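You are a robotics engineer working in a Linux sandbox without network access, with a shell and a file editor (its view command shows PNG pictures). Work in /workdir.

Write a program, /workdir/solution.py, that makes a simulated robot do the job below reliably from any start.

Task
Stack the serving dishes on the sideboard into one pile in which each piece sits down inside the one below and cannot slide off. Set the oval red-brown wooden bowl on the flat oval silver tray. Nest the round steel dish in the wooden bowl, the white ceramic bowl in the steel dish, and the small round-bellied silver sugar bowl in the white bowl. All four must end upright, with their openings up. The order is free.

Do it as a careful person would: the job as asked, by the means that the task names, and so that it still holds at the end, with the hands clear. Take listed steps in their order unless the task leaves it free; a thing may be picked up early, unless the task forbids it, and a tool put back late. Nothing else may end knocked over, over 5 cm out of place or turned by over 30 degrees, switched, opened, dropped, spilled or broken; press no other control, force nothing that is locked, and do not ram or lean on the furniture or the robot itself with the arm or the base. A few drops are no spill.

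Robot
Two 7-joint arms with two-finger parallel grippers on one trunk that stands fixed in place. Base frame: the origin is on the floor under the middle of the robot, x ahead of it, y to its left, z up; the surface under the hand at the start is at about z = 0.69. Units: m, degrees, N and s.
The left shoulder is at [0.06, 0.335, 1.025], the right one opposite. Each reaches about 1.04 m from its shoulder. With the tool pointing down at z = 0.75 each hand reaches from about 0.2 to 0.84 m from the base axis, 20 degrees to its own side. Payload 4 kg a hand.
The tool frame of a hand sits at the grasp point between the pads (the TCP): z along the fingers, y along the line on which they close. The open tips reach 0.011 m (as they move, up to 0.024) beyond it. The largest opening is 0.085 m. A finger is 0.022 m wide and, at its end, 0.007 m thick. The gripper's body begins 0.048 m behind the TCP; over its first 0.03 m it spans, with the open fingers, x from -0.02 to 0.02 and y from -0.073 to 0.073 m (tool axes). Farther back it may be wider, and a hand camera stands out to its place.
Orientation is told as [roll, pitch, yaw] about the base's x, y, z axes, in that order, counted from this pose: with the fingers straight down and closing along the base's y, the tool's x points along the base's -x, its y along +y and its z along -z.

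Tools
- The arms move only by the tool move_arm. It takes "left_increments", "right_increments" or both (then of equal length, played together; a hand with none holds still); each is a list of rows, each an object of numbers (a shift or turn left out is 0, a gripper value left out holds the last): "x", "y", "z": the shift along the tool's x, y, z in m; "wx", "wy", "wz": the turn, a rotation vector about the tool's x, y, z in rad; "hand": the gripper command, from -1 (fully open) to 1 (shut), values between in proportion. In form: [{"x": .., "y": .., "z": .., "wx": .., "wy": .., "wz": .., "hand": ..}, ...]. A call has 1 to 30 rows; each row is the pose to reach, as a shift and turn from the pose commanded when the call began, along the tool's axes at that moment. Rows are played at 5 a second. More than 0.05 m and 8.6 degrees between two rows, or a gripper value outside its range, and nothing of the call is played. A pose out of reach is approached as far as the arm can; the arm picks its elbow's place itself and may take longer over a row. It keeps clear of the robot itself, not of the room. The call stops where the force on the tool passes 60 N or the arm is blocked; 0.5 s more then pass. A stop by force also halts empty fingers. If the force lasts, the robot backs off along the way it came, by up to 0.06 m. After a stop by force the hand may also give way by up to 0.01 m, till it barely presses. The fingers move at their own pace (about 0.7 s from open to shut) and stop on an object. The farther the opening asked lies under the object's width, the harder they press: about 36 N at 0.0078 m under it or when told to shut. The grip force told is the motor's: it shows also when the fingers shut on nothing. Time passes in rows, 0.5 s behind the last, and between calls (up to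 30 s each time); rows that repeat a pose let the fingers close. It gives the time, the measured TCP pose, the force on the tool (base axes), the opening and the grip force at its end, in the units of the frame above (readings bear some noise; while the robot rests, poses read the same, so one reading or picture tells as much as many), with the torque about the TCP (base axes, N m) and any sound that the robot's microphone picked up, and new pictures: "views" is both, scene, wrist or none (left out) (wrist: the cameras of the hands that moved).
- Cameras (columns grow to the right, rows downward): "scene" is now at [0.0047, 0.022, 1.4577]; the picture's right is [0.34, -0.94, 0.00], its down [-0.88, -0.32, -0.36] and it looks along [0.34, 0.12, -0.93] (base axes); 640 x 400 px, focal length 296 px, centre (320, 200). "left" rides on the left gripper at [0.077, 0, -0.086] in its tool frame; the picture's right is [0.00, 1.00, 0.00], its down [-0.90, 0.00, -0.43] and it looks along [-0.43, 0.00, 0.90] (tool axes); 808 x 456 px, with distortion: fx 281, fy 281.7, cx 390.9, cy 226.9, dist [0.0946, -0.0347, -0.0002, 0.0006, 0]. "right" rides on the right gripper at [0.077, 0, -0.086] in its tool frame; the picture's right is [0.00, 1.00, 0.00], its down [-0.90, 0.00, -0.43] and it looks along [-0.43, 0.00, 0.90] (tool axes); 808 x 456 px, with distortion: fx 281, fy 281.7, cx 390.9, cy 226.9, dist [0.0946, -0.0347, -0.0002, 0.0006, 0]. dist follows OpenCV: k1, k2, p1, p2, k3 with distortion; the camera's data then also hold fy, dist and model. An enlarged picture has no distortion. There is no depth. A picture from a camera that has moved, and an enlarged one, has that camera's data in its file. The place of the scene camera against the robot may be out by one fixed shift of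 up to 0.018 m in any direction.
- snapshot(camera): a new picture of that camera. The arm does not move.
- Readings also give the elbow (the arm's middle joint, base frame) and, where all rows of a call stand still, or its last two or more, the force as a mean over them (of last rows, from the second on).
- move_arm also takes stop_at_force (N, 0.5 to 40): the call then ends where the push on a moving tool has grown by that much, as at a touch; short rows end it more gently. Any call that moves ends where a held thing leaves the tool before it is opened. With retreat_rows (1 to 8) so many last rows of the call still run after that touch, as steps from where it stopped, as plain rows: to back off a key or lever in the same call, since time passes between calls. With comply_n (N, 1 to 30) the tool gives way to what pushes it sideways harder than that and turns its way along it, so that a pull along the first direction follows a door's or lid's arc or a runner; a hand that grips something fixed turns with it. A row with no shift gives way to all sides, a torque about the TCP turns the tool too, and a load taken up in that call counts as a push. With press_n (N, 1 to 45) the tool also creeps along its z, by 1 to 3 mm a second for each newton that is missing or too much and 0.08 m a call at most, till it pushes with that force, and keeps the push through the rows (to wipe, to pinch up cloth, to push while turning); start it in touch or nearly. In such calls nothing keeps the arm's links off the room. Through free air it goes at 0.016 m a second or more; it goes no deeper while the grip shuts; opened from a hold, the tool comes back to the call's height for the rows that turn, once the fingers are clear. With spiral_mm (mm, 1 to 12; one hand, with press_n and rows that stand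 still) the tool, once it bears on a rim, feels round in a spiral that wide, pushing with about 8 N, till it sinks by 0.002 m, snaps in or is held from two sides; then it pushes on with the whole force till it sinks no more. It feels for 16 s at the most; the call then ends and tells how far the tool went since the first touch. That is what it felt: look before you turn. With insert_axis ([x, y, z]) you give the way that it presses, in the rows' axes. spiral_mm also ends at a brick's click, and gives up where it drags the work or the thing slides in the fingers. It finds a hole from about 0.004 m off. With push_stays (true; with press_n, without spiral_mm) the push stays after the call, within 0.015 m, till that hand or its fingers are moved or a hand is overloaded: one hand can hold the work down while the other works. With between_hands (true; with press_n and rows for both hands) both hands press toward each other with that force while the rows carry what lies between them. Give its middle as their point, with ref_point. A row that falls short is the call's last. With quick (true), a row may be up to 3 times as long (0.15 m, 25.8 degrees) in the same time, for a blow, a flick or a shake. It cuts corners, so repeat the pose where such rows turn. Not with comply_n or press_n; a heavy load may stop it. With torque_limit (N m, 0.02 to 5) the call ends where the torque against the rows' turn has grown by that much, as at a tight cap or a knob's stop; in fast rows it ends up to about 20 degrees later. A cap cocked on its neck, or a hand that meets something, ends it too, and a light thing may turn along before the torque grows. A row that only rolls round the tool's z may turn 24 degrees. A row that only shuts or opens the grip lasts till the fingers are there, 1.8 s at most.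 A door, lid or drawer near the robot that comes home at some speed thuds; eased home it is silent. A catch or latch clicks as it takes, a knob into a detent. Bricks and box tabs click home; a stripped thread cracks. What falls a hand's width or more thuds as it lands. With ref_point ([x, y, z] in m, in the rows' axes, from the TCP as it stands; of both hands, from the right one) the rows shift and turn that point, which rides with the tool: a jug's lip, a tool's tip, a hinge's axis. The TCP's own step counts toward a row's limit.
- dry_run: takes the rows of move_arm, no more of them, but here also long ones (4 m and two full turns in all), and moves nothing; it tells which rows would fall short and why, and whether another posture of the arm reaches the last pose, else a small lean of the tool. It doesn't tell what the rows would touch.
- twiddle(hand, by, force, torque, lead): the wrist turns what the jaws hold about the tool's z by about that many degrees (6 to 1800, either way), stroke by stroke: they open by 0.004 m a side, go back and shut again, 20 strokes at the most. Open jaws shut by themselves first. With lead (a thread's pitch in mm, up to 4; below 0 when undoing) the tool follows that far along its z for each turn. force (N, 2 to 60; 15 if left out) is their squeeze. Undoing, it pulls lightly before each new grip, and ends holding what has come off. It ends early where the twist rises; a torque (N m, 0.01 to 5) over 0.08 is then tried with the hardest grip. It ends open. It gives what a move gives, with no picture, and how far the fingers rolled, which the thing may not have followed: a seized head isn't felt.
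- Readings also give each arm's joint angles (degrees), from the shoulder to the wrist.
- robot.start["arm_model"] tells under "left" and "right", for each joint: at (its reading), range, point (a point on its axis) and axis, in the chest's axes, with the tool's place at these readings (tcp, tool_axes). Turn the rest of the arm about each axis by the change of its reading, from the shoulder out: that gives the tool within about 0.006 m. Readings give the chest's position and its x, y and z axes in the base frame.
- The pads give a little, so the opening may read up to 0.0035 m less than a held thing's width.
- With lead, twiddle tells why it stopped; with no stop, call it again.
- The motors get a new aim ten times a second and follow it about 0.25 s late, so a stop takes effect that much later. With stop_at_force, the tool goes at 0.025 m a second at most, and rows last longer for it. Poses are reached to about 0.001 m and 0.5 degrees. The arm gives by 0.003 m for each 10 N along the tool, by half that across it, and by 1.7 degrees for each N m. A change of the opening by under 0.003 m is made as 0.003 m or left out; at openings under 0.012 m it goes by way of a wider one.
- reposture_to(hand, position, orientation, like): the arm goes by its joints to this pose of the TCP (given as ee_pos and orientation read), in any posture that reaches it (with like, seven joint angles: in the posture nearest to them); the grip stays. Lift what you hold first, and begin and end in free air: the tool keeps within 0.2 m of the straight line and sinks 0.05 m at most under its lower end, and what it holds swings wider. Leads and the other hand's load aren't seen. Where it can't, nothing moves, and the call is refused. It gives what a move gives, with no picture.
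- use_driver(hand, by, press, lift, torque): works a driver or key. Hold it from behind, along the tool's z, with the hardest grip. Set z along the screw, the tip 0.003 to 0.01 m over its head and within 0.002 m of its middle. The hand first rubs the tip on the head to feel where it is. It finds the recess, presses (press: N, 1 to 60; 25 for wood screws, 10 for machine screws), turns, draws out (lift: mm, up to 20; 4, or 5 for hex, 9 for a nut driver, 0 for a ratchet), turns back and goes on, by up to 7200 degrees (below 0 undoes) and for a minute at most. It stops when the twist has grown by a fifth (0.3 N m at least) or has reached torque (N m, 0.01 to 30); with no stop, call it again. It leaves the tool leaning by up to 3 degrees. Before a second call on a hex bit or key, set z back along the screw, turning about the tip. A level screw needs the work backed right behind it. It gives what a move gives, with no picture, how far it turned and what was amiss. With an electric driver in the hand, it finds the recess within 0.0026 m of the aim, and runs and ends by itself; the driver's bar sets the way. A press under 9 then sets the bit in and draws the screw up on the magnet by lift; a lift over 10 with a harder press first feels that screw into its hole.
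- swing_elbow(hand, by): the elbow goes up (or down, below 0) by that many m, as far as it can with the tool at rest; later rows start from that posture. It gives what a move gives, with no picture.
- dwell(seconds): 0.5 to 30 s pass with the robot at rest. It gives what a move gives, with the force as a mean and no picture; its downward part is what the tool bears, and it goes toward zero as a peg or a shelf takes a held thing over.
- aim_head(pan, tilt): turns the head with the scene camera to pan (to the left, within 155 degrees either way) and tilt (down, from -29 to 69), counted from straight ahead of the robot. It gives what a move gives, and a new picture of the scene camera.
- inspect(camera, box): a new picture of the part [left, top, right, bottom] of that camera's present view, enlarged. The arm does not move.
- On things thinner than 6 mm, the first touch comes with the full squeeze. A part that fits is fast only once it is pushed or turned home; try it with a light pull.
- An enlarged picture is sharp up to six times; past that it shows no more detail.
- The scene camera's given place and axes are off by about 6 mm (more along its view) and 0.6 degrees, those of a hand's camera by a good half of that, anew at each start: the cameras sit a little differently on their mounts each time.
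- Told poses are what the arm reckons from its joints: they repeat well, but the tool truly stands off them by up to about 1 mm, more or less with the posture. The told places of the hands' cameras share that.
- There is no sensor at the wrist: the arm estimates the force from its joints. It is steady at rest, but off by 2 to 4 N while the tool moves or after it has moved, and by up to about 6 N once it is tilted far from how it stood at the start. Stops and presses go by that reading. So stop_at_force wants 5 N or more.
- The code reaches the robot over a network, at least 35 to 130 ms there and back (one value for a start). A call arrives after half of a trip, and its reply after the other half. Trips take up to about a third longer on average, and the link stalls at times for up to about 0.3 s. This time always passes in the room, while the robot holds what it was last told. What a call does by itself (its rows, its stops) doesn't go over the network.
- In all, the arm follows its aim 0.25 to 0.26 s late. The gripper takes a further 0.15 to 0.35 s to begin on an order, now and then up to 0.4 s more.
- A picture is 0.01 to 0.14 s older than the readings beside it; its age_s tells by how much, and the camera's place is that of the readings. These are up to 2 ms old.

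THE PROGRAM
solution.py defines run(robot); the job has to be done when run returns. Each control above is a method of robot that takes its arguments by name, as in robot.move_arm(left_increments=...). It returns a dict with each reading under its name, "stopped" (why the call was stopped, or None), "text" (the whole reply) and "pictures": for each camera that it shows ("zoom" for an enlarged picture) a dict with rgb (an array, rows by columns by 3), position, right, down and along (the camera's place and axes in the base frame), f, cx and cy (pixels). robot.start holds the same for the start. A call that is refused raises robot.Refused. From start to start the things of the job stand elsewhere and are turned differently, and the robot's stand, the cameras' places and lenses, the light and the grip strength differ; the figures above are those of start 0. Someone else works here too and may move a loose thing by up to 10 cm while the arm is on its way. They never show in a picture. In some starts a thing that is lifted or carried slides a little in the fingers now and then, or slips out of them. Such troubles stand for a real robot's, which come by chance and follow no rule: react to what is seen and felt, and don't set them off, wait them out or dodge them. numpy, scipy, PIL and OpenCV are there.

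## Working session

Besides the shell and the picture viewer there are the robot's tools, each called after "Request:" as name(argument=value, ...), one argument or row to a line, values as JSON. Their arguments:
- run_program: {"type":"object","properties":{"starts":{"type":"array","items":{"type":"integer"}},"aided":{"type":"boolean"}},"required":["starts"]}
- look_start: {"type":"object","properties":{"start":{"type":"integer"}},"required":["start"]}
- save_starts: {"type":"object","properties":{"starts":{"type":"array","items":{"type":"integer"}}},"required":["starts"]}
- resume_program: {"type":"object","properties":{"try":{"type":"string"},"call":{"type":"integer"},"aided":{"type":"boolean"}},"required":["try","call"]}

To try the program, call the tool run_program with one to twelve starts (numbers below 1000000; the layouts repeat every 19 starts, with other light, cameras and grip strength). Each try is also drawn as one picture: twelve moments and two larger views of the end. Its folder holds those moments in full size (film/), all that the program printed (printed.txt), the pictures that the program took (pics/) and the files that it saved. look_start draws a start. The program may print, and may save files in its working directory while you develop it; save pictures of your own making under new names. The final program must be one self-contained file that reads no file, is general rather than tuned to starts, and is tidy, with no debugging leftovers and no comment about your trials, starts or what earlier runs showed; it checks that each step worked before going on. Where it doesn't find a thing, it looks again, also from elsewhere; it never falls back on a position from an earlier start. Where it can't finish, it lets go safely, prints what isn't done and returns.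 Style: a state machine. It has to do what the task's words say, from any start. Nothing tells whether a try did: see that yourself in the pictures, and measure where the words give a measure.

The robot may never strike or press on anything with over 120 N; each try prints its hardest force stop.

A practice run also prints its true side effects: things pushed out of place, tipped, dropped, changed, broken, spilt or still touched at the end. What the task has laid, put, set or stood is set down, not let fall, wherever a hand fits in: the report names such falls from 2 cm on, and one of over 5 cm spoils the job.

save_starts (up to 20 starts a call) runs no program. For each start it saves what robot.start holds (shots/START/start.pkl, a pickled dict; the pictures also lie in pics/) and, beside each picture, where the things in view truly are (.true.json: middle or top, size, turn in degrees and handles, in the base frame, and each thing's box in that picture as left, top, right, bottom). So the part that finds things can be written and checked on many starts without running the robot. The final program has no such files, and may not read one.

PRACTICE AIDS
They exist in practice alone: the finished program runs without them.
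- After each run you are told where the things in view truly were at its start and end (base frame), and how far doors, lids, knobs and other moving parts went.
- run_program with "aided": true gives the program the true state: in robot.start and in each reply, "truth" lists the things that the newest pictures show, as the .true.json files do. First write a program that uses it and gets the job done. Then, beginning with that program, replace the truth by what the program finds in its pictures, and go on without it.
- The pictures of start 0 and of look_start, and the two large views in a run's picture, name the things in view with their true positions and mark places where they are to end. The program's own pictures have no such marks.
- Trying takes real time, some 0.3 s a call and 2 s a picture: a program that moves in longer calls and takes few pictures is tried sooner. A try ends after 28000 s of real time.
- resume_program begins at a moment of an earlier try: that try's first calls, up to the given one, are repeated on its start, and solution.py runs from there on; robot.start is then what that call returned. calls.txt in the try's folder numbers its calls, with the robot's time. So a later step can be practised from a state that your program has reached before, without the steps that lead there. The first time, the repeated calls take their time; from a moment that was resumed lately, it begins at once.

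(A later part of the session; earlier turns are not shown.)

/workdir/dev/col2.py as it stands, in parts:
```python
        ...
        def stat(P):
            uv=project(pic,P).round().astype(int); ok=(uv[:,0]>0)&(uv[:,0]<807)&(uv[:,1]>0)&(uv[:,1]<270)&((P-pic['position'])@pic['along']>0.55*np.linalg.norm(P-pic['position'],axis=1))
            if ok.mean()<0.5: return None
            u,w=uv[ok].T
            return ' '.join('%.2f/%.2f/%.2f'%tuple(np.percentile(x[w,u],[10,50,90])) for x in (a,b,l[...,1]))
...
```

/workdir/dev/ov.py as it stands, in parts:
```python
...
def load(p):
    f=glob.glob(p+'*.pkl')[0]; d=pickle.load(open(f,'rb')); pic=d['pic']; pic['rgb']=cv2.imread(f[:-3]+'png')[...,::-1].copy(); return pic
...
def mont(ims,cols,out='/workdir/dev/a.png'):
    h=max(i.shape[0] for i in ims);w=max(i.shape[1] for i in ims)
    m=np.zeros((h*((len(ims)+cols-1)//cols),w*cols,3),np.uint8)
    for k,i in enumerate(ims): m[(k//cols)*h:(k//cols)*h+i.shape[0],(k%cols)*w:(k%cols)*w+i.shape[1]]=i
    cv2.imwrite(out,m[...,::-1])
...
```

View /workdir/dev/a.png

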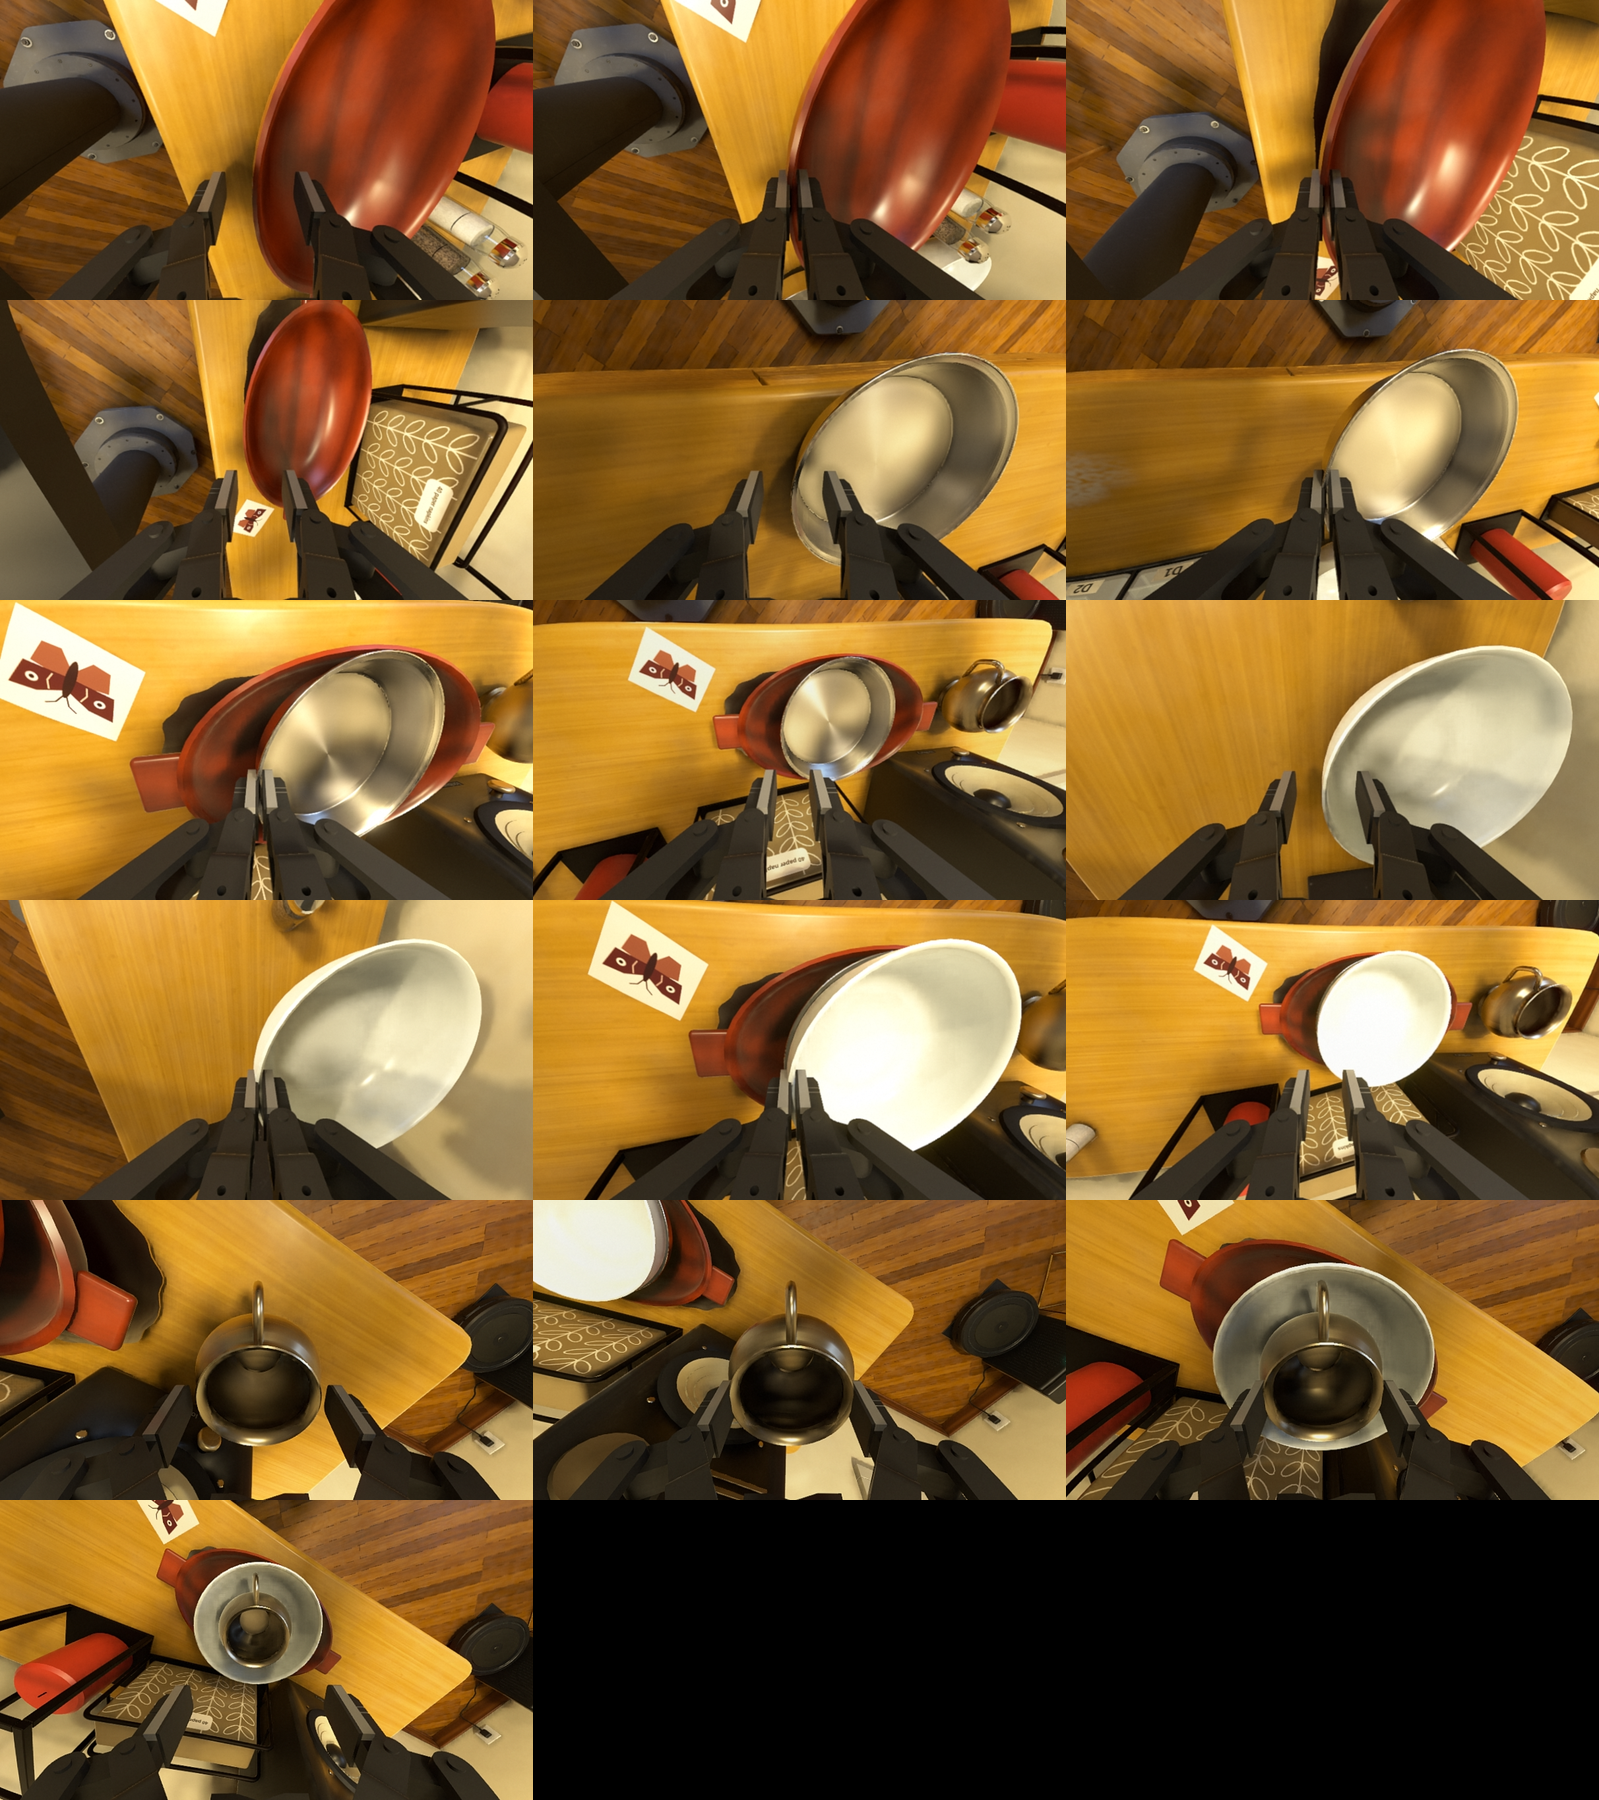

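```bash
mkdir -p /workdir/src; cd /workdir; cat > src/p1_base.py <<'E'
"""Stack the serving dishes: tray, wooden bowl, steel dish, white bowl, sugar bowl.

The hand cameras find each dish by fitting its rim to the pictures. A state machine then
builds the pile from the bottom up, one dish at a time, and checks every step.
"""
from dataclasses import dataclass, replace

import cv2
import numpy as np
from scipy.spatial.transform import Rotation

TABLE = 0.69
UP = np.array([0.0, 0.0, 1.0])
TOOL_DOWN = np.diag([-1.0, 1.0, -1.0])
SIDE = {"left": 1.0, "right": -1.0}
FULL_OPENING = 0.085
TIP = 0.024  # shut fingertips beyond the TCP


# ---------------------------------------------------------------- dishes and poses

@dataclass(frozen=True)
class Dish:
    name: str
    colour: str
    a: float  # outer half axes of the rim
    b: float
    height: float
    wall: float
    foot: float  # size of the foot as a share of the rim's
    seat: float = 0.0  # height of the rim over the rim of the dish below, when nested
    lean: float = 0.0  # outward lean of fingers that pinch the wall, in degrees
    depth: float = 0.0  # how far the fingertips go below the rim
    belly: float = 0.0  # radius of a round belly
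    handle: float = 0.0  # how far a handle or a pair of tabs reaches from the middle

    @property
    def oval(self):
        return self.a != self.b


TRAY = Dish("silver tray", "metal", 0.139, 0.067, 0.011, 0.004, 0.9)
WOOD = Dish("wooden bowl", "red", 0.119, 0.076, 0.058, 0.005, 0.6, 0.050, 15, 0.020, handle=0.143)
STEEL = Dish("steel dish", "metal", 0.075, 0.074, 0.042, 0.003, 0.88, 0.008, 13, 0.022)
WHITE = Dish("white bowl", "white", 0.078, 0.078, 0.059, 0.003, 0.55, 0.031, 8, 0.017)
SUGAR = Dish("sugar bowl", "metal", 0.0365, 0.0365, 0.077, 0.004, 0.7, 0.024, 0, 0.018, 0.0445, 0.069)
PILE = (TRAY, WOOD, STEEL, WHITE, SUGAR)


@dataclass(frozen=True)
class Pose:
    """A place and three axes. For a dish: the middle of its rim, with z out of the opening."""
    p: np.ndarray
    R: np.ndarray

    def __matmul__(self, other):
        return Pose(self.p + self.R @ other.p, self.R @ other.R)

    def inverse(self):
        return Pose(-self.R.T @ self.p, self.R.T)

    def shifted(self, by):
        return Pose(self.p + by, self.R)

    def place(self, points):
        return points @ self.R.T + self.p

    @property
    def yaw(self):
        return np.degrees(np.arctan2(self.R[1, 0], self.R[0, 0]))

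    @property
    def tilt(self):
        return np.degrees(np.arccos(np.clip(self.R[2, 2], -1, 1)))


def turn(axes, degrees):
    return Rotation.from_euler(axes, degrees, degrees=True).as_matrix()


def level(p, yaw=0.0):
    return Pose(np.asarray(p, float), turn("z", yaw))


def ring(a, b, z=0.0, count=48):
    t = np.linspace(0, 2 * np.pi, count, endpoint=False)
    return np.c_[a * np.cos(t), b * np.sin(t), np.full(count, z)]


def body(dish, count=24):
    """Points on the outside of a dish, in its own frame."""
    middle = (dish.belly, dish.belly) if dish.belly else np.array([dish.a, dish.b]) * (3 + dish.foot) / 4
    return np.vstack([ring(dish.a, dish.b, 0, count), ring(*middle, -dish.height / 2, count),
                      ring(dish.a * dish.foot, dish.b * dish.foot, -dish.height, count)])
E
sed -i 's/0.075, 0.074, 0.042/0.0745, 0.0745, 0.042/' src/p1_base.py
cat > src/p2_see.py <<'E'


# ---------------------------------------------------------------- seeing

def ramp(value, zero, one):
    return np.clip((value - zero) / (one - zero), 0, 1)


class View:
    """One picture of a hand camera, with its colour classes and edges."""

    def __init__(self, picture, tool, opening):
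        self.origin = np.array(picture["position"], float)
        self.axes = np.array([picture["right"], picture["down"], picture["along"]], float)
        self.focal = np.array([picture["f"], picture.get("fy", picture["f"])], np.float32)
        self.centre = np.array([picture["cx"], picture["cy"]], np.float32)
        self.dist = [float(k) for k in picture.get("dist", [0] * 5)]
        self.log = np.log(cv2.GaussianBlur(picture["rgb"].astype(np.float32), (0, 0), 0.7) + 12)
        r, g, b = cv2.split(cv2.GaussianBlur(self.log, (0, 0), 1.0))
        red, yellow = r - g, g - b
        lit = ramp(g, 3.3, 3.7)
        self.colours = {
            "table": ramp(yellow, 0.55, 0.8) * ramp(red, 0.62, 0.52) * lit,
            "red": ramp(red, 0.38, 0.52) * ramp(red - yellow, -0.35, -0.1),
            "metal": ramp(yellow, 0.8, 0.6) * ramp(red, 0.42, 0.3) * ramp(g, 2.9, 3.4),
            "white": ramp(red + yellow, 0.5, 0.3) * ramp(g, 4.3, 4.8),
        }
        self.edges = [self.edge_field(blur) for blur in (0.6, 2.0)]
        self.clear = np.ones(g.shape, np.float32)
        for part in finger_parts(opening):
            self.clear *= 1 - self.outline(tool.place(part), 6)

    def edge_field(self, blur):
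        """Edge direction as a double angle; its length is near 1 on the crest of an edge."""
        smooth = cv2.GaussianBlur(self.log, (0, 0), blur)
        gx, gy = (cv2.Scharr(smooth, -1, *order, scale=1 / 32) for order in ((1, 0), (0, 1)))
        xx, yy, xy = ((first * second).sum(2) for first, second in ((gx, gx), (gy, gy), (gx, gy)))
        strength = np.sqrt(xx + yy) + 1e-6
        crest = cv2.dilate(strength, np.ones((5, 5), np.uint8)) + 0.03 / (1 + blur)
        return np.dstack([xx - yy, 2 * xy]) / (strength * crest)[..., None]

    def project(self, points):
        """Pixels of points in the base frame; those that the lens can't see land far outside."""
        local = ((points - self.origin) @ self.axes.T).astype(np.float32)
        depth = np.maximum(local[..., 2], 1e-3)
        x, y = local[..., 0] / depth, local[..., 1] / depth
        k1, k2, p1, p2, k3 = self.dist
        r2 = np.minimum(x * x + y * y, 3.0)
        gain = 1 + r2 * (k1 + r2 * (k2 + r2 * k3))
        bent = np.stack([x * gain + 2 * p1 * x * y + p2 * (r2 + 2 * x * x),
                         y * gain + p1 * (r2 + 2 * y * y) + 2 * p2 * x * y], -1)
        return np.clip(bent * self.focal + self.centre, -4000, 4000)

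    def outline(self, points, margin):
        """Mask of what a convex body covers in the picture."""
        mask = np.zeros(self.log.shape[:2], np.uint8)
        ahead = points[(points - self.origin) @ self.axes[2] > 0.01]
        if len(ahead) > 2:
            cv2.fillConvexPoly(mask, cv2.convexHull(self.project(ahead).round().astype(np.int32)), 1)
        return cv2.dilate(mask, np.ones((2 * margin + 1,) * 2, np.uint8))


def sample(image, pixels):
    return cv2.remap(image, pixels, None, cv2.INTER_LINEAR, borderValue=0)


def box(xs, ys, zs):
    return np.array([[x, y, z] for x in xs for y in ys for z in zs])


def finger_parts(opening):
    """Convex parts of the hand that its own camera sees, in the tool frame."""
    half = opening / 2
    parts = [box((-0.04, 0.04), (-0.04, 0.04), (-0.1, -0.055))]
    for s in (1, -1):
        parts.append(box((-0.012, 0.012), (s * half, s * (half + 0.012)), (-0.03, TIP - 0.15 * opening)))
        parts.append(np.vstack([box((-0.02, 0.02), (s * half, s * (half + 0.027)), (-0.025,)),
                                box((-0.02, 0.02), (s * 0.005, s * 0.07), (-0.06,))]))
    return parts


class Rim:
    """Rates poses of one dish against some views, leaving out what other things hide."""

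    def __init__(self, dish, views, hidden_by=()):
        self.dish, self.views, self.clear = dish, views, []
        for view in views:
            clear = view.clear.copy()
            for points in hidden_by:
                clear *= 1 - view.outline(points, 2)
            self.clear.append(clear)
        self.outer = ring(dish.a, dish.b)
        self.inner = ring(dish.a - dish.wall, dish.b - dish.wall)
        self.inside = np.vstack([ring(k * dish.a, k * dish.b, 0, n) for k, n in ((0.87, 20), (0.5, 8))])
        gap = 0.008 + max(dish.belly - dish.a, 0)
        self.outside = ring(dish.a + gap, dish.b + gap, 0, 24)

    def rate(self, p, R, coarse):
        """Per pose, the evidence for it and the number of whole rims that the views show."""
        evidence, seen = np.zeros(len(p)), np.zeros(len(p))
        for view, clear in zip(self.views, self.clear):
            def pixels(points):
                return view.project(points @ R.transpose(0, 2, 1) + p[:, None])

            def on_edge(px):
                dx, dy = np.moveaxis(np.roll(px, 1, 1) - np.roll(px, -1, 1), 2, 0)
                field = sample(view.edges[coarse], px)
                along = (field[..., 0] * (dy * dy - dx * dx) - field[..., 1] * 2 * dx * dy) / (dx * dx + dy * dy + 1e-6)
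                return (along * sample(clear, px)).mean(1)

            def coloured(px):
                return ((sample(view.colours[self.dish.colour], px) - 0.5) * sample(clear, px)).mean(1)

            outer = pixels(self.outer)
            seen += sample(clear, outer).mean(1)
            evidence += on_edge(outer) + coloured(pixels(self.inside)) - 0.5 * coloured(pixels(self.outside))
            if not coarse:
                evidence += 0.4 * on_edge(pixels(self.inner))
        return evidence, seen

    def refine(self, start, spread, pivot=None, rounds=12, count=500):
        """Best pose near start; spread is the doubt about its shift (m) and turn (degrees)."""
        pivot = start.p if pivot is None else pivot
        spread = np.asarray(spread, float)
        rng = np.random.default_rng(0)

        def poses(steps):
            R = Rotation.from_rotvec(steps[:, 3:] * spread[3:], degrees=True).as_matrix()
            return pivot + R @ (start.p - pivot) + steps[:, :3] * spread[:3], R @ start.R

        mean, root = np.zeros(6), np.eye(6)
        for done in range(rounds):
            steps = mean + rng.standard_normal((count, 6)) @ root.T
            merit = self.rate(*poses(steps), done < rounds // 3)[0] - 0.015 * (steps ** 2).sum(1)
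            best = steps[np.argsort(-merit)[:count // 12]]
            root = np.linalg.cholesky((best - mean).T @ (best - mean) / len(best) + 1e-5 * np.eye(6))
            mean = best.mean(0)
        p, R = poses(mean[None])
        evidence, seen = self.rate(p, R, False)
        return Sighting(Pose(p[0], R[0]), evidence[0] / max(seen[0], 0.3), seen[0])

    def search(self, height, low, high, keep=4):
        """The likeliest level poses with the rim at this height, between two corners (x, y)."""
        step = 0.005 if self.dish.belly else 0.007
        xy = np.mgrid[low[0]:high[0]:step, low[1]:high[1]:step].reshape(2, -1).T
        p = np.c_[xy, np.full(len(xy), height)]
        yaws = np.arange(0, 180, 10) if self.dish.oval else [0]
        tint = np.zeros(len(p))
        for view, clear in zip(self.views, self.clear):
            for first in range(0, len(p), 20000):
                px = view.project(p[first:first + 20000, None] + ring(0.7 * self.dish.b, 0.7 * self.dish.b, 0, 8))
                tint[first:first + 20000] += ((sample(view.colours[self.dish.colour], px) - 0.6) * sample(clear, px)).sum(1)
        p = p[tint > 0][:30000]
        if not len(p):
            return []
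        merit = []
        for yaw in yaws:
            evidence, seen = self.rate(p, turn("z", yaw)[None], True)
            merit.append(evidence / (seen + 0.5))
        merit = np.array(merit)
        found = []
        for _ in range(keep):
            i, j = np.unravel_index(merit.argmax(), merit.shape)
            found.append(level(p[j], yaws[i]))
            merit[:, np.linalg.norm(p - p[j], axis=1) < 0.6 * self.dish.b] = -9
        return found


@dataclass(frozen=True)
class Sighting:
    pose: Pose
    quality: float
    seen: float
E
cat > dev/tp.py <<'E'
import sys,pickle,glob,time; sys.path.insert(0,'/workdir/dev')
exec(''.join(open(f).read() for f in sorted(glob.glob('/workdir/src/p[12]_*.py'))))
import ov
T=pickle.load(open('/workdir/dev/truth19.pkl','rb'))
TN={TRAY:'silver tray',WOOD:'wooden bowl',STEEL:'steel parts dish',WHITE:'water bowl',SUGAR:'silver sugar bowl'}
def true_pose(d,t):
    c=np.array(t['centre'],float); yaw=t['yaw']
    if d is SUGAR: c[:2]-=0.012*np.array([np.cos(np.radians(yaw)),np.sin(np.radians(yaw))])
    c[2]+=d.height/2
    return level(c,yaw)
def oldview(prefix,h):
    f=glob.glob(prefix+'*.pkl')[0]; d=pickle.load(open(f,'rb')); pic=ov.load(prefix); r=d['read']
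    v=View(pic,Pose(np.array(r[h+'_ee_pos']),turn('xyz',r[h+'_orientation'])@TOOL_DOWN),r[h+'_grip_width']); v.rgb=pic['rgb']; v.truth={t['name']:t for t in d['truth'] or [] if 'centre' in t}; v.tool=Pose(np.array(r[h+'_ee_pos']),turn('xyz',r[h+'_orientation'])@TOOL_DOWN); return v
def show(v,items,mask=True):
    im=v.rgb.copy()
    if mask:
        cs,_=cv2.findContours((v.clear<.5).astype(np.uint8),cv2.RETR_LIST,cv2.CHAIN_APPROX_NONE); cv2.drawContours(im,cs,-1,(0,0,255),1)
    for d,pose,col in items:
        for p in v.project(pose.place(ring(d.a,d.b,0,60))): cv2.circle(im,(int(p[0]*16),int(p[1]*16)),10,col,-1,cv2.LINE_AA,4)
    return im
if __name__=='__main__':
    for s in [int(a) for a in sys.argv[1:]] or (19,20,21,22,26,27,28,30,31,32,36,37):
        vs=[oldview(f'/workdir/runs/005_start{s}/v01','left'),oldview(f'/workdir/runs/005_start{s}/v02','right')]
        items=[]
        for d in PILE:
            t0=time.time(); rim=Rim(d,vs); tp=true_pose(d,T[s%19][TN[d]])
            cs=[rim.refine(c,(.005,.005,.002,1,1,5)) for c in rim.search(TABLE+d.height,(.15,-.85),(.75,.8))]
            txt=''
            for c in cs:
                e=(c.pose.p-tp.p)*1000
                txt+=' | %.2f %.1f '%(c.quality,c.seen)+('[%4.1f %4.1f %4.1f%s]'%(*e,' %.1f'%((c.pose.yaw-tp.yaw+90)%180-90) if d.oval else '') if np.linalg.norm(e)<25 else '(%.2f %.2f)'%tuple(c.pose.p[:2]))
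            print(s,d.name[:6],'%.1fs'%(time.time()-t0),txt)
            items.append((d,max(cs,key=lambda c:c.quality).pose,(0,255,0)))
        ov.mont([show(v,items) for v in vs],2)
E
python3 dev/tp.py
```

```text
19 silver 1.3s  | 1.27 1.0 [-6.2  2.0  1.3 0.4] | 0.96 1.0 (0.59 0.54) | 0.96 0.9 (0.60 -0.61) | 0.89 1.0 (0.65 -0.56)
19 wooden 0.5s  | 1.50 1.4 [-2.4  1.3 -3.0 3.9] | 0.87 1.4 (0.44 0.05) | 0.66 1.5 (0.44 -0.04) | 0.65 1.2 (0.40 0.03)
19 steel  0.5s  | 1.51 1.0 [ 4.2 -2.6  0.8] | 1.29 0.8 (0.61 -0.31) | 1.02 1.0 (0.56 0.54) | 0.86 1.0 (0.42 0.28)
19 white  0.4s  | 1.37 0.8 [-9.3 -4.2  1.3] | 1.03 0.6 (0.63 -0.70) | 0.84 1.0 (0.63 -0.54) | 0.60 1.0 (0.69 -0.56)
19 sugar  0.6s  | 1.38 1.0 [-15.8  0.5  0.2] | 1.08 1.0 (0.65 0.48) | 0.99 1.0 (0.38 -0.58) | 0.92 1.0 (0.59 -0.18)
20 silver 1.7s  | 1.17 1.4 [ 4.9 -2.3  0.6 -3.3] | 0.89 1.0 (0.32 0.14) | 0.79 1.2 (0.38 0.12) | 0.84 1.0 (0.35 0.06)
20 wooden 0.5s  | 1.56 1.0 [ 2.3  0.2 -0.7 0.7] | 0.68 1.0 (0.41 -0.19) | 0.72 0.9 (0.38 -0.10) | 0.68 1.0 (0.38 -0.20)
20 steel  0.5s  | 1.63 1.0 [ 0.9  1.1  3.1] | 1.16 1.0 (0.58 -0.52) | 0.84 1.0 (0.52 0.33) | 0.83 1.0 (0.37 0.25)
20 white  0.4s  | 1.55 1.0 [-5.3  4.2  3.5] | 0.69 1.0 (0.62 -0.53) | 0.58 0.8 (0.75 -0.59) | 0.65 0.6 (0.54 -0.84)
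20 sugar  0.6s  | 1.52 1.0 [ 1.6  2.3 -0.6] | 0.87 1.0 (0.34 -0.70) | 0.84 1.0 (0.54 -0.32) | 0.84 1.0 (0.37 0.14)
21 silver 1.6s  | 1.22 1.2 [ 9.5 -3.7  0.2 -2.9] | 0.79 1.0 (0.65 -0.51) | 0.88 0.6 (0.58 -0.72) | 0.82 0.8 (0.53 0.71)
21 wooden 0.5s  | 1.37 0.8 [-2.0  1.4  0.5 -9.0] | 0.93 0.6 (0.32 -0.14) | 0.66 1.0 (0.34 -0.23) | 0.86 0.5 (0.28 -0.22)
21 steel  0.4s  | 1.68 1.0 [-3.2  5.4  3.2] | 1.03 1.0 (0.60 -0.48) | 0.84 1.0 (0.52 0.33) | 0.81 1.0 (0.35 0.31)
21 white  0.4s  | 1.52 1.0 [-6.1  4.2  2.8] | 0.62 1.0 (0.71 0.50) | 0.54 0.8 (0.72 0.73) | 0.50 1.0 (0.52 0.65)
21 sugar  0.5s  | 1.50 1.0 [ 2.7  1.2 -1.2] | 0.89 1.0 (0.37 -0.48) | 0.84 1.0 (0.34 -0.70) | 0.70 1.8 (0.60 0.10)
22 silver 1.5s  | 1.23 1.5 [ 2.4 -3.0 -0.2 4.7] | 1.00 1.2 (0.38 0.06) | 0.97 1.0 (0.33 0.10) | 0.82 1.5 (0.65 0.19)
22 wooden 0.5s  | 1.54 1.0 [ 4.0 -0.4 -1.4 0.2] | 0.71 1.0 (0.41 -0.24) | 0.60 0.8 (0.35 -0.23) | 0.56 0.8 (0.37 -0.14)
22 steel  0.5s  | 1.69 1.0 [ 3.9  2.4  1.9] | 1.11 1.0 (0.56 -0.58) | 0.94 1.2 (0.37 0.09) | 0.83 1.0 (0.38 0.20)
22 white  0.4s  | 1.53 1.0 [ 1.5  4.2  2.7] | 0.73 0.9 (0.74 -0.64) | 0.73 1.0 (0.51 0.60) | 0.69 0.7 (0.73 0.46)
22 sugar  0.6s  | 1.43 1.0 [ 0.4  3.8  0.1] | 0.86 1.0 (0.35 -0.74) | 0.88 1.0 (0.37 -0.52) | 0.85 1.0 (0.37 -0.03)
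26 silver 2.1s  | 1.39 1.0 [ 7.4  3.6 -2.0 1.5] | 0.94 0.8 (0.33 0.13) | 1.04 0.5 (0.29 0.21) | 0.77 1.7 (0.52 0.10)
26 wooden 0.6s  | 1.34 0.7 [ 3.2 -7.5 -0.6 2.1] | 0.99 0.7 (0.32 -0.17) | 1.11 0.6 (0.29 -0.24) | 0.97 0.5 (0.26 -0.21)
26 steel  0.5s  | 1.63 1.0 [ 3.0 -4.5  1.3] | 1.01 1.0 (0.56 -0.54) | 1.01 0.8 (0.32 0.25) | 0.87 0.7 (0.32 0.15)
26 white  0.4s  | 1.50 1.0 [-0.8  0.8  2.7] | 0.52 1.0 (0.71 0.50) | 0.53 0.8 (0.75 -0.62) | 0.53 1.0 (0.60 -0.55)
26 sugar  0.6s  | 1.47 1.0 [-4.0  3.3 -1.3] | 0.98 0.8 (0.33 0.14) | 0.82 1.0 (0.30 -0.71) | 0.83 1.0 (0.31 0.31)
27 silver 1.7s  | 1.24 1.4 [ 6.9 -6.6 -0.9 -2.4] | 0.78 1.3 (0.38 0.12) | 0.91 0.9 (0.32 0.14) | 0.85 1.0 (0.35 0.07)
27 wooden 0.5s  | 1.52 1.0 [ 3.3 -0.6  0.5 -1.4] | 0.86 0.7 (0.33 -0.20) | 0.73 1.0 (0.38 -0.28) | 0.43 1.0 (0.37 -0.18)
27 steel  0.4s  | 1.52 1.0 [ 2.6 -1.0  2.6] | 1.12 1.0 (0.55 -0.53) | 0.82 1.0 (0.52 0.33) | 0.84 1.0 (0.38 0.25)
27 white  0.4s  | 1.55 1.0 [ 6.3 -3.4  1.7] | 0.67 1.0 (0.74 -0.58) | 0.60 0.8 (0.73 -0.42) | 0.46 1.0 (0.71 0.50)
27 sugar  0.6s  | 1.42 1.0 [-3.7 -0.4 -0.0] | 0.88 1.0 (0.37 0.13) | 0.87 1.0 (0.37 0.30) | 0.75 1.0 (0.54 -0.31)
28 silver 2.0s  | 1.34 1.0 [ 1.8  9.1  0.8 3.9] | 0.96 0.8 (0.33 0.19) | 0.89 1.0 (0.49 0.38) | 0.82 1.0 (0.50 0.42)
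28 wooden 0.5s  | 1.54 0.5 [-3.2  7.0  0.1 2.2] | 1.18 0.4 (0.26 -0.14) | 0.87 0.4 (0.26 -0.05) | 0.71 0.4 (0.23 -0.18)
28 steel  0.5s  | 1.54 1.0 [-5.2 -1.1  2.9] | 1.12 1.0 (0.53 -0.43) | 0.97 0.7 (0.32 0.20) | 0.80 1.0 (0.33 0.30)
28 white  0.4s  | 1.51 1.0 [-6.2  0.1  3.2] | 0.74 0.9 (0.49 0.69) | 0.62 0.8 (0.72 -0.42) | 0.60 1.0 (0.72 -0.54)
28 sugar  0.6s  | 1.46 1.0 [-7.3 -5.4 -0.3] | 0.93 1.0 (0.33 0.19) | 0.86 1.0 (0.33 -0.37) | 0.81 1.0 (0.29 -0.66)
30 silver 1.8s  | 1.24 1.1 [ 7.5 -1.2 -1.3 2.6] | 1.00 0.6 (0.30 0.25) | 0.89 0.8 (0.30 0.22) | 0.78 1.0 (0.53 0.33)
30 wooden 0.5s  | 1.72 0.8 [-0.0 -3.8 -1.4 1.8] | 0.94 0.7 (0.33 -0.19) | 0.73 1.0 (0.39 -0.23) | 0.62 0.7 (0.34 -0.23)
30 steel  0.5s  | 1.66 1.0 [ 1.1 -0.5  1.9] | 1.19 1.0 (0.59 -0.54) | 0.88 1.0 (0.51 0.33) | 0.99 0.7 (0.31 0.20)
30 white  0.4s  | 1.49 1.0 [-6.5  2.7  2.7] | 0.70 1.0 (0.72 0.50) | 0.72 1.0 (0.51 0.65) | 0.62 0.9 (0.74 -0.59)
30 sugar  0.6s  | 1.48 1.0 [-7.9  2.8 -0.7] | 0.95 1.0 (0.33 0.19) | 0.74 1.9 (0.59 0.10) | 0.81 1.0 (0.35 -0.46)
31 silver 1.7s  | 1.30 1.0 [ 7.9  4.6  0.8 6.6] | 1.04 0.9 (0.32 0.12) | 1.10 0.8 (0.30 0.08) | 0.87 1.0 (0.58 0.42)
31 wooden 0.4s  | 1.48 1.0 [ 0.3 -3.3  0.4 1.4] | 0.72 1.0 (0.37 -0.21) | 0.86 0.7 (0.33 -0.21) | 0.78 0.8 (0.36 -0.12)
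31 steel  0.4s  | 1.61 1.0 [-0.7 -6.4  1.2] | 0.99 1.0 (0.60 -0.46) | 0.88 1.0 (0.51 0.40) | 1.02 0.8 (0.32 0.24)
31 white  0.4s  | 1.55 1.0 [-2.8 -3.2  2.8] | 0.73 0.7 (0.54 -0.71) | 0.94 0.3 (0.68 -0.80) | 0.60 0.9 (0.52 0.69)
31 sugar  0.6s  | 1.51 1.0 [ 2.0  3.5 -0.5] | 0.86 1.0 (0.34 -0.66) | 0.84 1.0 (0.34 0.29) | 0.86 1.0 (0.35 -0.49)
32 silver 1.6s  | 1.25 1.5 [ 9.2  0.1  0.2 -3.1] | 0.89 1.5 (0.66 0.20) | 0.90 1.0 (0.32 0.09) | 0.89 1.1 (0.37 0.07)
32 wooden 0.5s  | 1.60 1.0 [-5.8  6.7  1.5 0.5] | 0.70 1.0 (0.41 -0.23) | 0.69 0.7 (0.34 -0.21) | 0.65 0.9 (0.38 -0.15)
32 steel  0.5s  | 1.50 1.0 [-4.2  2.0  0.7] | 0.98 1.0 (0.55 -0.55) | 0.83 1.1 (0.36 0.05) | 0.87 1.0 (0.38 0.20)
32 white  0.4s  | 1.59 1.0 [-4.4  0.9  1.8] | 0.79 0.9 (0.75 -0.65) | 0.76 0.8 (0.71 0.47) | 0.72 0.9 (0.72 -0.43)
32 sugar  0.6s  | 1.36 1.0 [-3.0  2.6 -0.1] | 0.89 1.0 (0.33 -0.74) | 0.86 1.0 (0.37 -0.02) | 0.84 1.0 (0.38 0.26)
36 silver 1.4s  | 1.26 1.6 [ 2.7 -10.3 -0.4 -6.7] | 0.83 1.6 (0.42 0.07) | 0.80 1.5 (0.75 0.16) | 0.81 1.8 (0.63 0.11)
36 wooden 0.5s  | 1.51 1.0 [-0.5 -2.1 -0.6 0.3] | 0.75 1.0 (0.43 -0.36) | 0.80 0.6 (0.69 -0.20) | 0.75 1.0 (0.43 -0.27)
36 steel  0.5s  | 1.64 1.0 [-3.2  0.9  2.4] | 0.98 1.0 (0.57 0.27) | 1.00 1.0 (0.61 -0.59) | 0.81 1.7 (0.42 0.08)
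36 white  0.4s  | 1.58 1.0 [-0.6 -1.7  1.3] | 0.78 0.3 (0.58 -0.79) | 0.72 0.2 (0.62 -0.86) | 0.61 0.4 (0.58 -0.84)
36 sugar  0.6s  | 1.49 1.0 [-3.0 -0.6 -1.7] | 0.91 1.0 (0.38 -0.74) | 0.86 1.0 (0.42 -0.53) | 0.78 1.0 (0.41 0.25)
37 silver 1.8s  | 1.22 1.0 [ 5.8  8.3  1.8 1.9] | 0.81 1.0 (0.54 0.38) | 0.95 1.1 [ 9.2 -21.6 -0.5 -9.6] | 0.85 0.8 (0.72 -0.45)
37 wooden 0.5s  | 1.14 1.1 [-5.5 -13.9  1.0 7.4] | 0.82 1.3 (0.39 -0.07) | 0.66 1.0 (0.41 -0.15) | 0.78 0.6 (0.34 -0.12)
37 steel  0.5s  | 1.60 1.0 [-8.2 -4.2  1.6] | 0.97 1.0 (0.40 -0.55) | 0.80 1.0 (0.51 0.39) | 0.87 1.0 (0.35 0.35)
37 white  0.4s  | 1.67 1.0 [-9.0 -1.6  2.2] | 0.82 0.8 (0.53 -0.70) | 0.64 0.9 (0.51 0.69) | 0.87 0.3 (0.66 -0.80)
37 sugar  0.6s  | 1.44 1.0 [-2.2 -4.7  0.6] | 0.84 1.0 (0.34 -0.35) | 0.79 1.0 (0.33 -0.66) | 0.74 1.0 (0.47 0.37)
```

```bash
cd /workdir; cat > dev/t2.py <<'E'
exec(open('/workdir/dev/tp.py').read().split("if __name__")[0])
ims=[]
for s in (19,37):
    vs=[oldview(f'/workdir/runs/005_start{s}/v01','left'),oldview(f'/workdir/runs/005_start{s}/v02','right')]
    items=[]
    for d in PILE:
        rim=Rim(d,vs); tp=true_pose(d,T[s%19][TN[d]])
        c=rim.refine(rim.search(TABLE+d.height,(.15,-.85),(.75,.8))[0],(.005,.005,.002,1,1,5))
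        items+=[(d,c.pose,(0,255,0)),(d,tp,(0,0,255))]
    a,b=[show(v,items) for v in vs]
    ims+=[cv2.resize(a[:300,:500],None,fx=1.6,fy=1.6,interpolation=cv2.INTER_CUBIC),cv2.resize(b[:300,308:],None,fx=1.6,fy=1.6,interpolation=cv2.INTER_CUBIC)]
ov.mont(ims,2)
E
python3 dev/t2.py
```

```text
(no output)
```

View /workdir/dev/a.png

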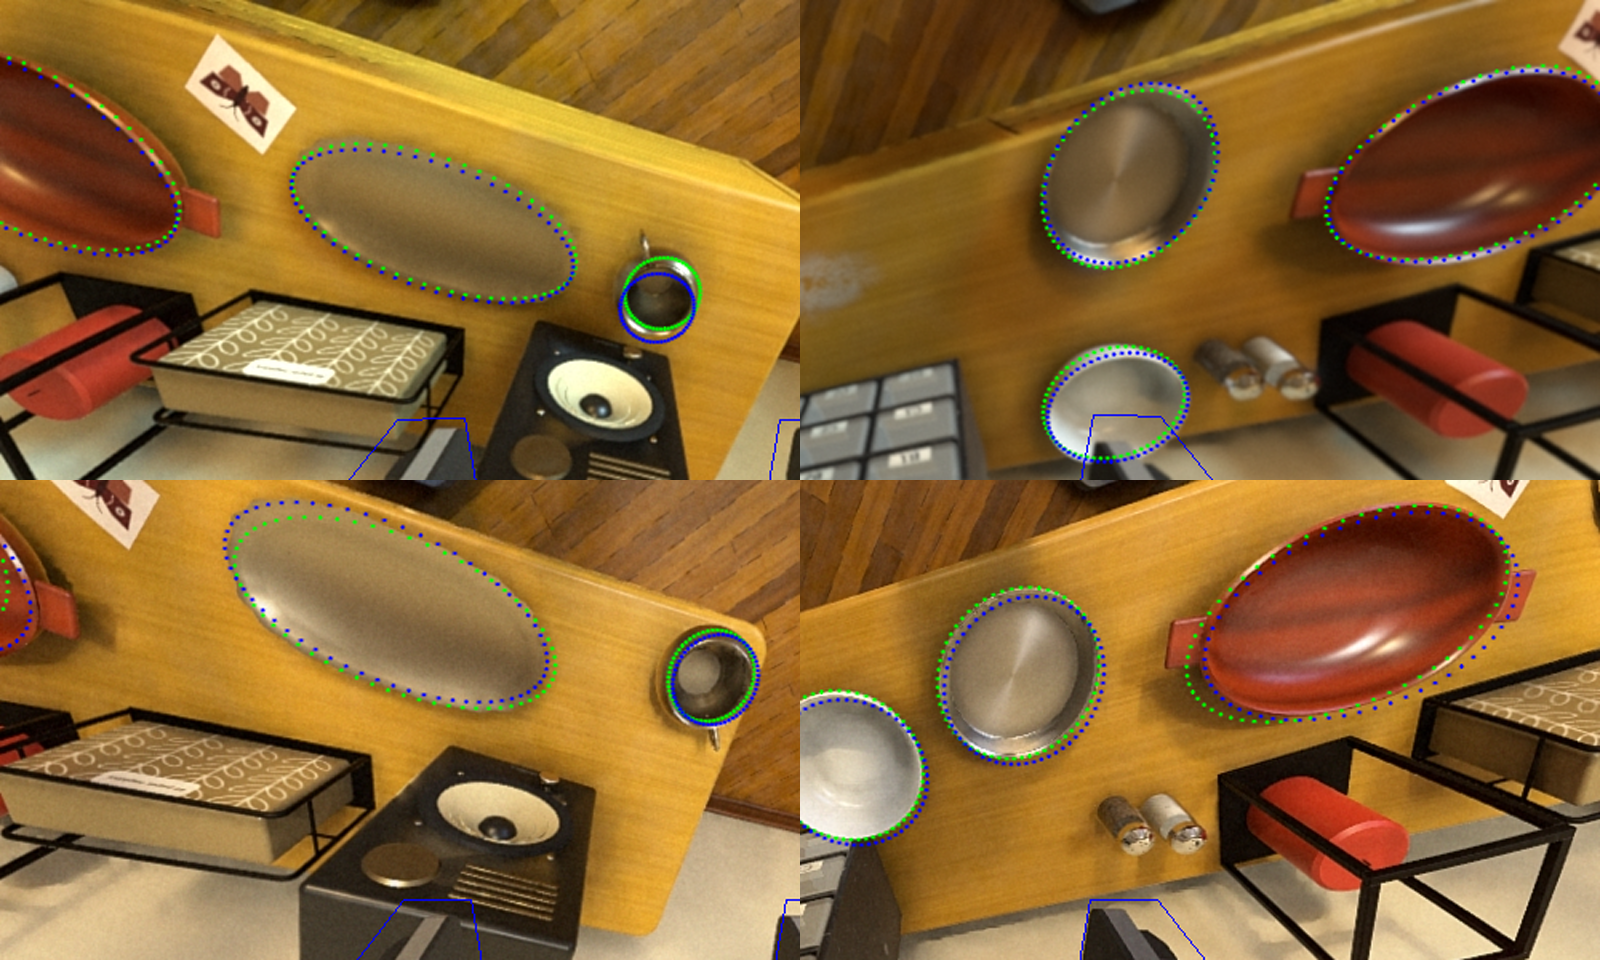

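```bash
cd /workdir; cat > src/p4_arms.py <<'E'


# ---------------------------------------------------------------- moving

def between(first, last, share):
    swing = Rotation.from_matrix(last.R @ first.R.T).as_rotvec()
    return Pose(first.p + share * (last.p - first.p), Rotation.from_rotvec(share * swing).as_matrix() @ first.R)


def apart(first, last):
    """Distance (m) and angle (degrees) between two poses."""
    return np.linalg.norm(last.p - first.p), np.degrees(Rotation.from_matrix(last.R @ first.R.T).magnitude())


def subdivide(start, waypoints, step, turn_step):
    poses = []
    for first, last in zip([start, *waypoints], waypoints):
        distance, angle = apart(first, last)
        count = int(max(1, np.ceil(distance / step), np.ceil(angle / turn_step)))
        poses += [between(first, last, (i + 1) / count) for i in range(count)]
    return poses


class Arms:
    """Moves the hands through poses in the base frame and keeps the newest readings."""

    def __init__(self, robot):
        self.robot = robot
        self.readings = dict(robot.start)

    def call(self, control, **arguments):
        reply = getattr(self.robot, control)(**arguments)
        self.readings.update(reply)
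        return reply

    def tool(self, hand):
        return Pose(np.array(self.readings[hand + "_ee_pos"], float),
                    turn("xyz", self.readings[hand + "_orientation"]) @ TOOL_DOWN)

    def opening(self, hand):
        return self.readings[hand + "_grip_width"]

    def rows(self, hand, poses):
        back = self.tool(hand).inverse()
        steps = [back @ pose for pose in poses]
        return [dict(zip(("x", "y", "z", "wx", "wy", "wz"),
                         map(float, [*step.p, *Rotation.from_matrix(step.R).as_rotvec()]))) for step in steps]

    def move(self, hand, waypoints, step=0.04, guard=None):
        """Go through the waypoints. True if the last one was reached without a stop."""
        poses = subdivide(self.tool(hand), waypoints, step, min(7.0, step * 250))
        options = {"stop_at_force": guard} if guard else {}
        for first in range(0, len(poses), 30):
            part = poses[first:first + 30]
            reply = self.call("move_arm", **{hand + "_increments": self.rows(hand, part)}, **options)
            distance, angle = apart(self.tool(hand), part[-1])
            if reply["stopped"] or distance > 0.008 or angle > 3:
                return False
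        return True

    def grip(self, hand, opening):
        order = float(np.clip(1 - 2 * opening / FULL_OPENING, -1, 1))
        self.call("move_arm", **{hand + "_increments": [{"hand": order}] * 3})
        return self.opening(hand)
E
cat > dev/hook.py <<'E'


import pickle as _pk
class _Tap:
    def __init__(s, robot):
        s._r=robot; s.start=robot.start; s.Refused=robot.Refused; s.log=[]; s._add('start',{},robot.start)
    def _add(s,name,kw,rep):
        rep=dict(rep)
        rep['pictures']={c:{**p,'rgb':cv2.imencode('.png',np.ascontiguousarray(p['rgb']))[1].tobytes()} for c,p in (rep.get('pictures') or {}).items()}
        s.log.append((name,kw,rep))
    def __getattr__(s,name):
        f=getattr(s._r,name)
        def g(**kw):
            rep=f(**kw); s._add(name,kw,rep); return rep
        return g
_run=run
def run(robot):
    tap=_Tap(robot)
    try: _run(tap)
    finally: _pk.dump(tap.log,open('log.pkl','wb'))
E
cat > dev/e5.py <<'E'

def run(robot):
    arms=Arms(robot)
    P=[((0.42,0.30,1.10),(0,6,0)),((0.40,0.55,1.08),(-15,8,50)),((0.42,0.36,1.05),(0,25,85)),((0.30,0.30,1.05),(0,-12,10)),((0.46,0.16,1.08),(15,14,-28))]
    def pose(h,k):
        s=SIDE[h]; p,o=P[k]
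        return Pose(np.array(p)*(1,s,1),turn('xyz',np.array(o)*(s,1,s))@TOOL_DOWN)
    for h in ('right','left'):
        t=arms.tool(h); ok=arms.move(h,[t.shifted((1.10-t.p[2])*UP)])
        try:
            arms.call('reposture_to',hand=h,position=list(map(float,pose(h,0).p)),orientation=[0,6,0],like=[-60,25,-80,92,25,88,150])
        except robot.Refused as e: print('refused',e)
        print(h,ok,arms.readings[h+'_joint angles'],arms.readings['stopped'])
    for h in ('right','left'):
        out=''
        for k in (0,1,2,3,4):
            ok=arms.move(h,[pose(h,k)]); arms.call('snapshot',camera=h)
            out+=' %s j7=%d'%(ok,arms.readings[h+'_joint angles'][6])
        arms.move(h,[pose(h,0)]); print(out)
E
cat src/p1_base.py src/p4_arms.py dev/e5.py dev/hook.py > solution.py
```

```text
(no output)
```

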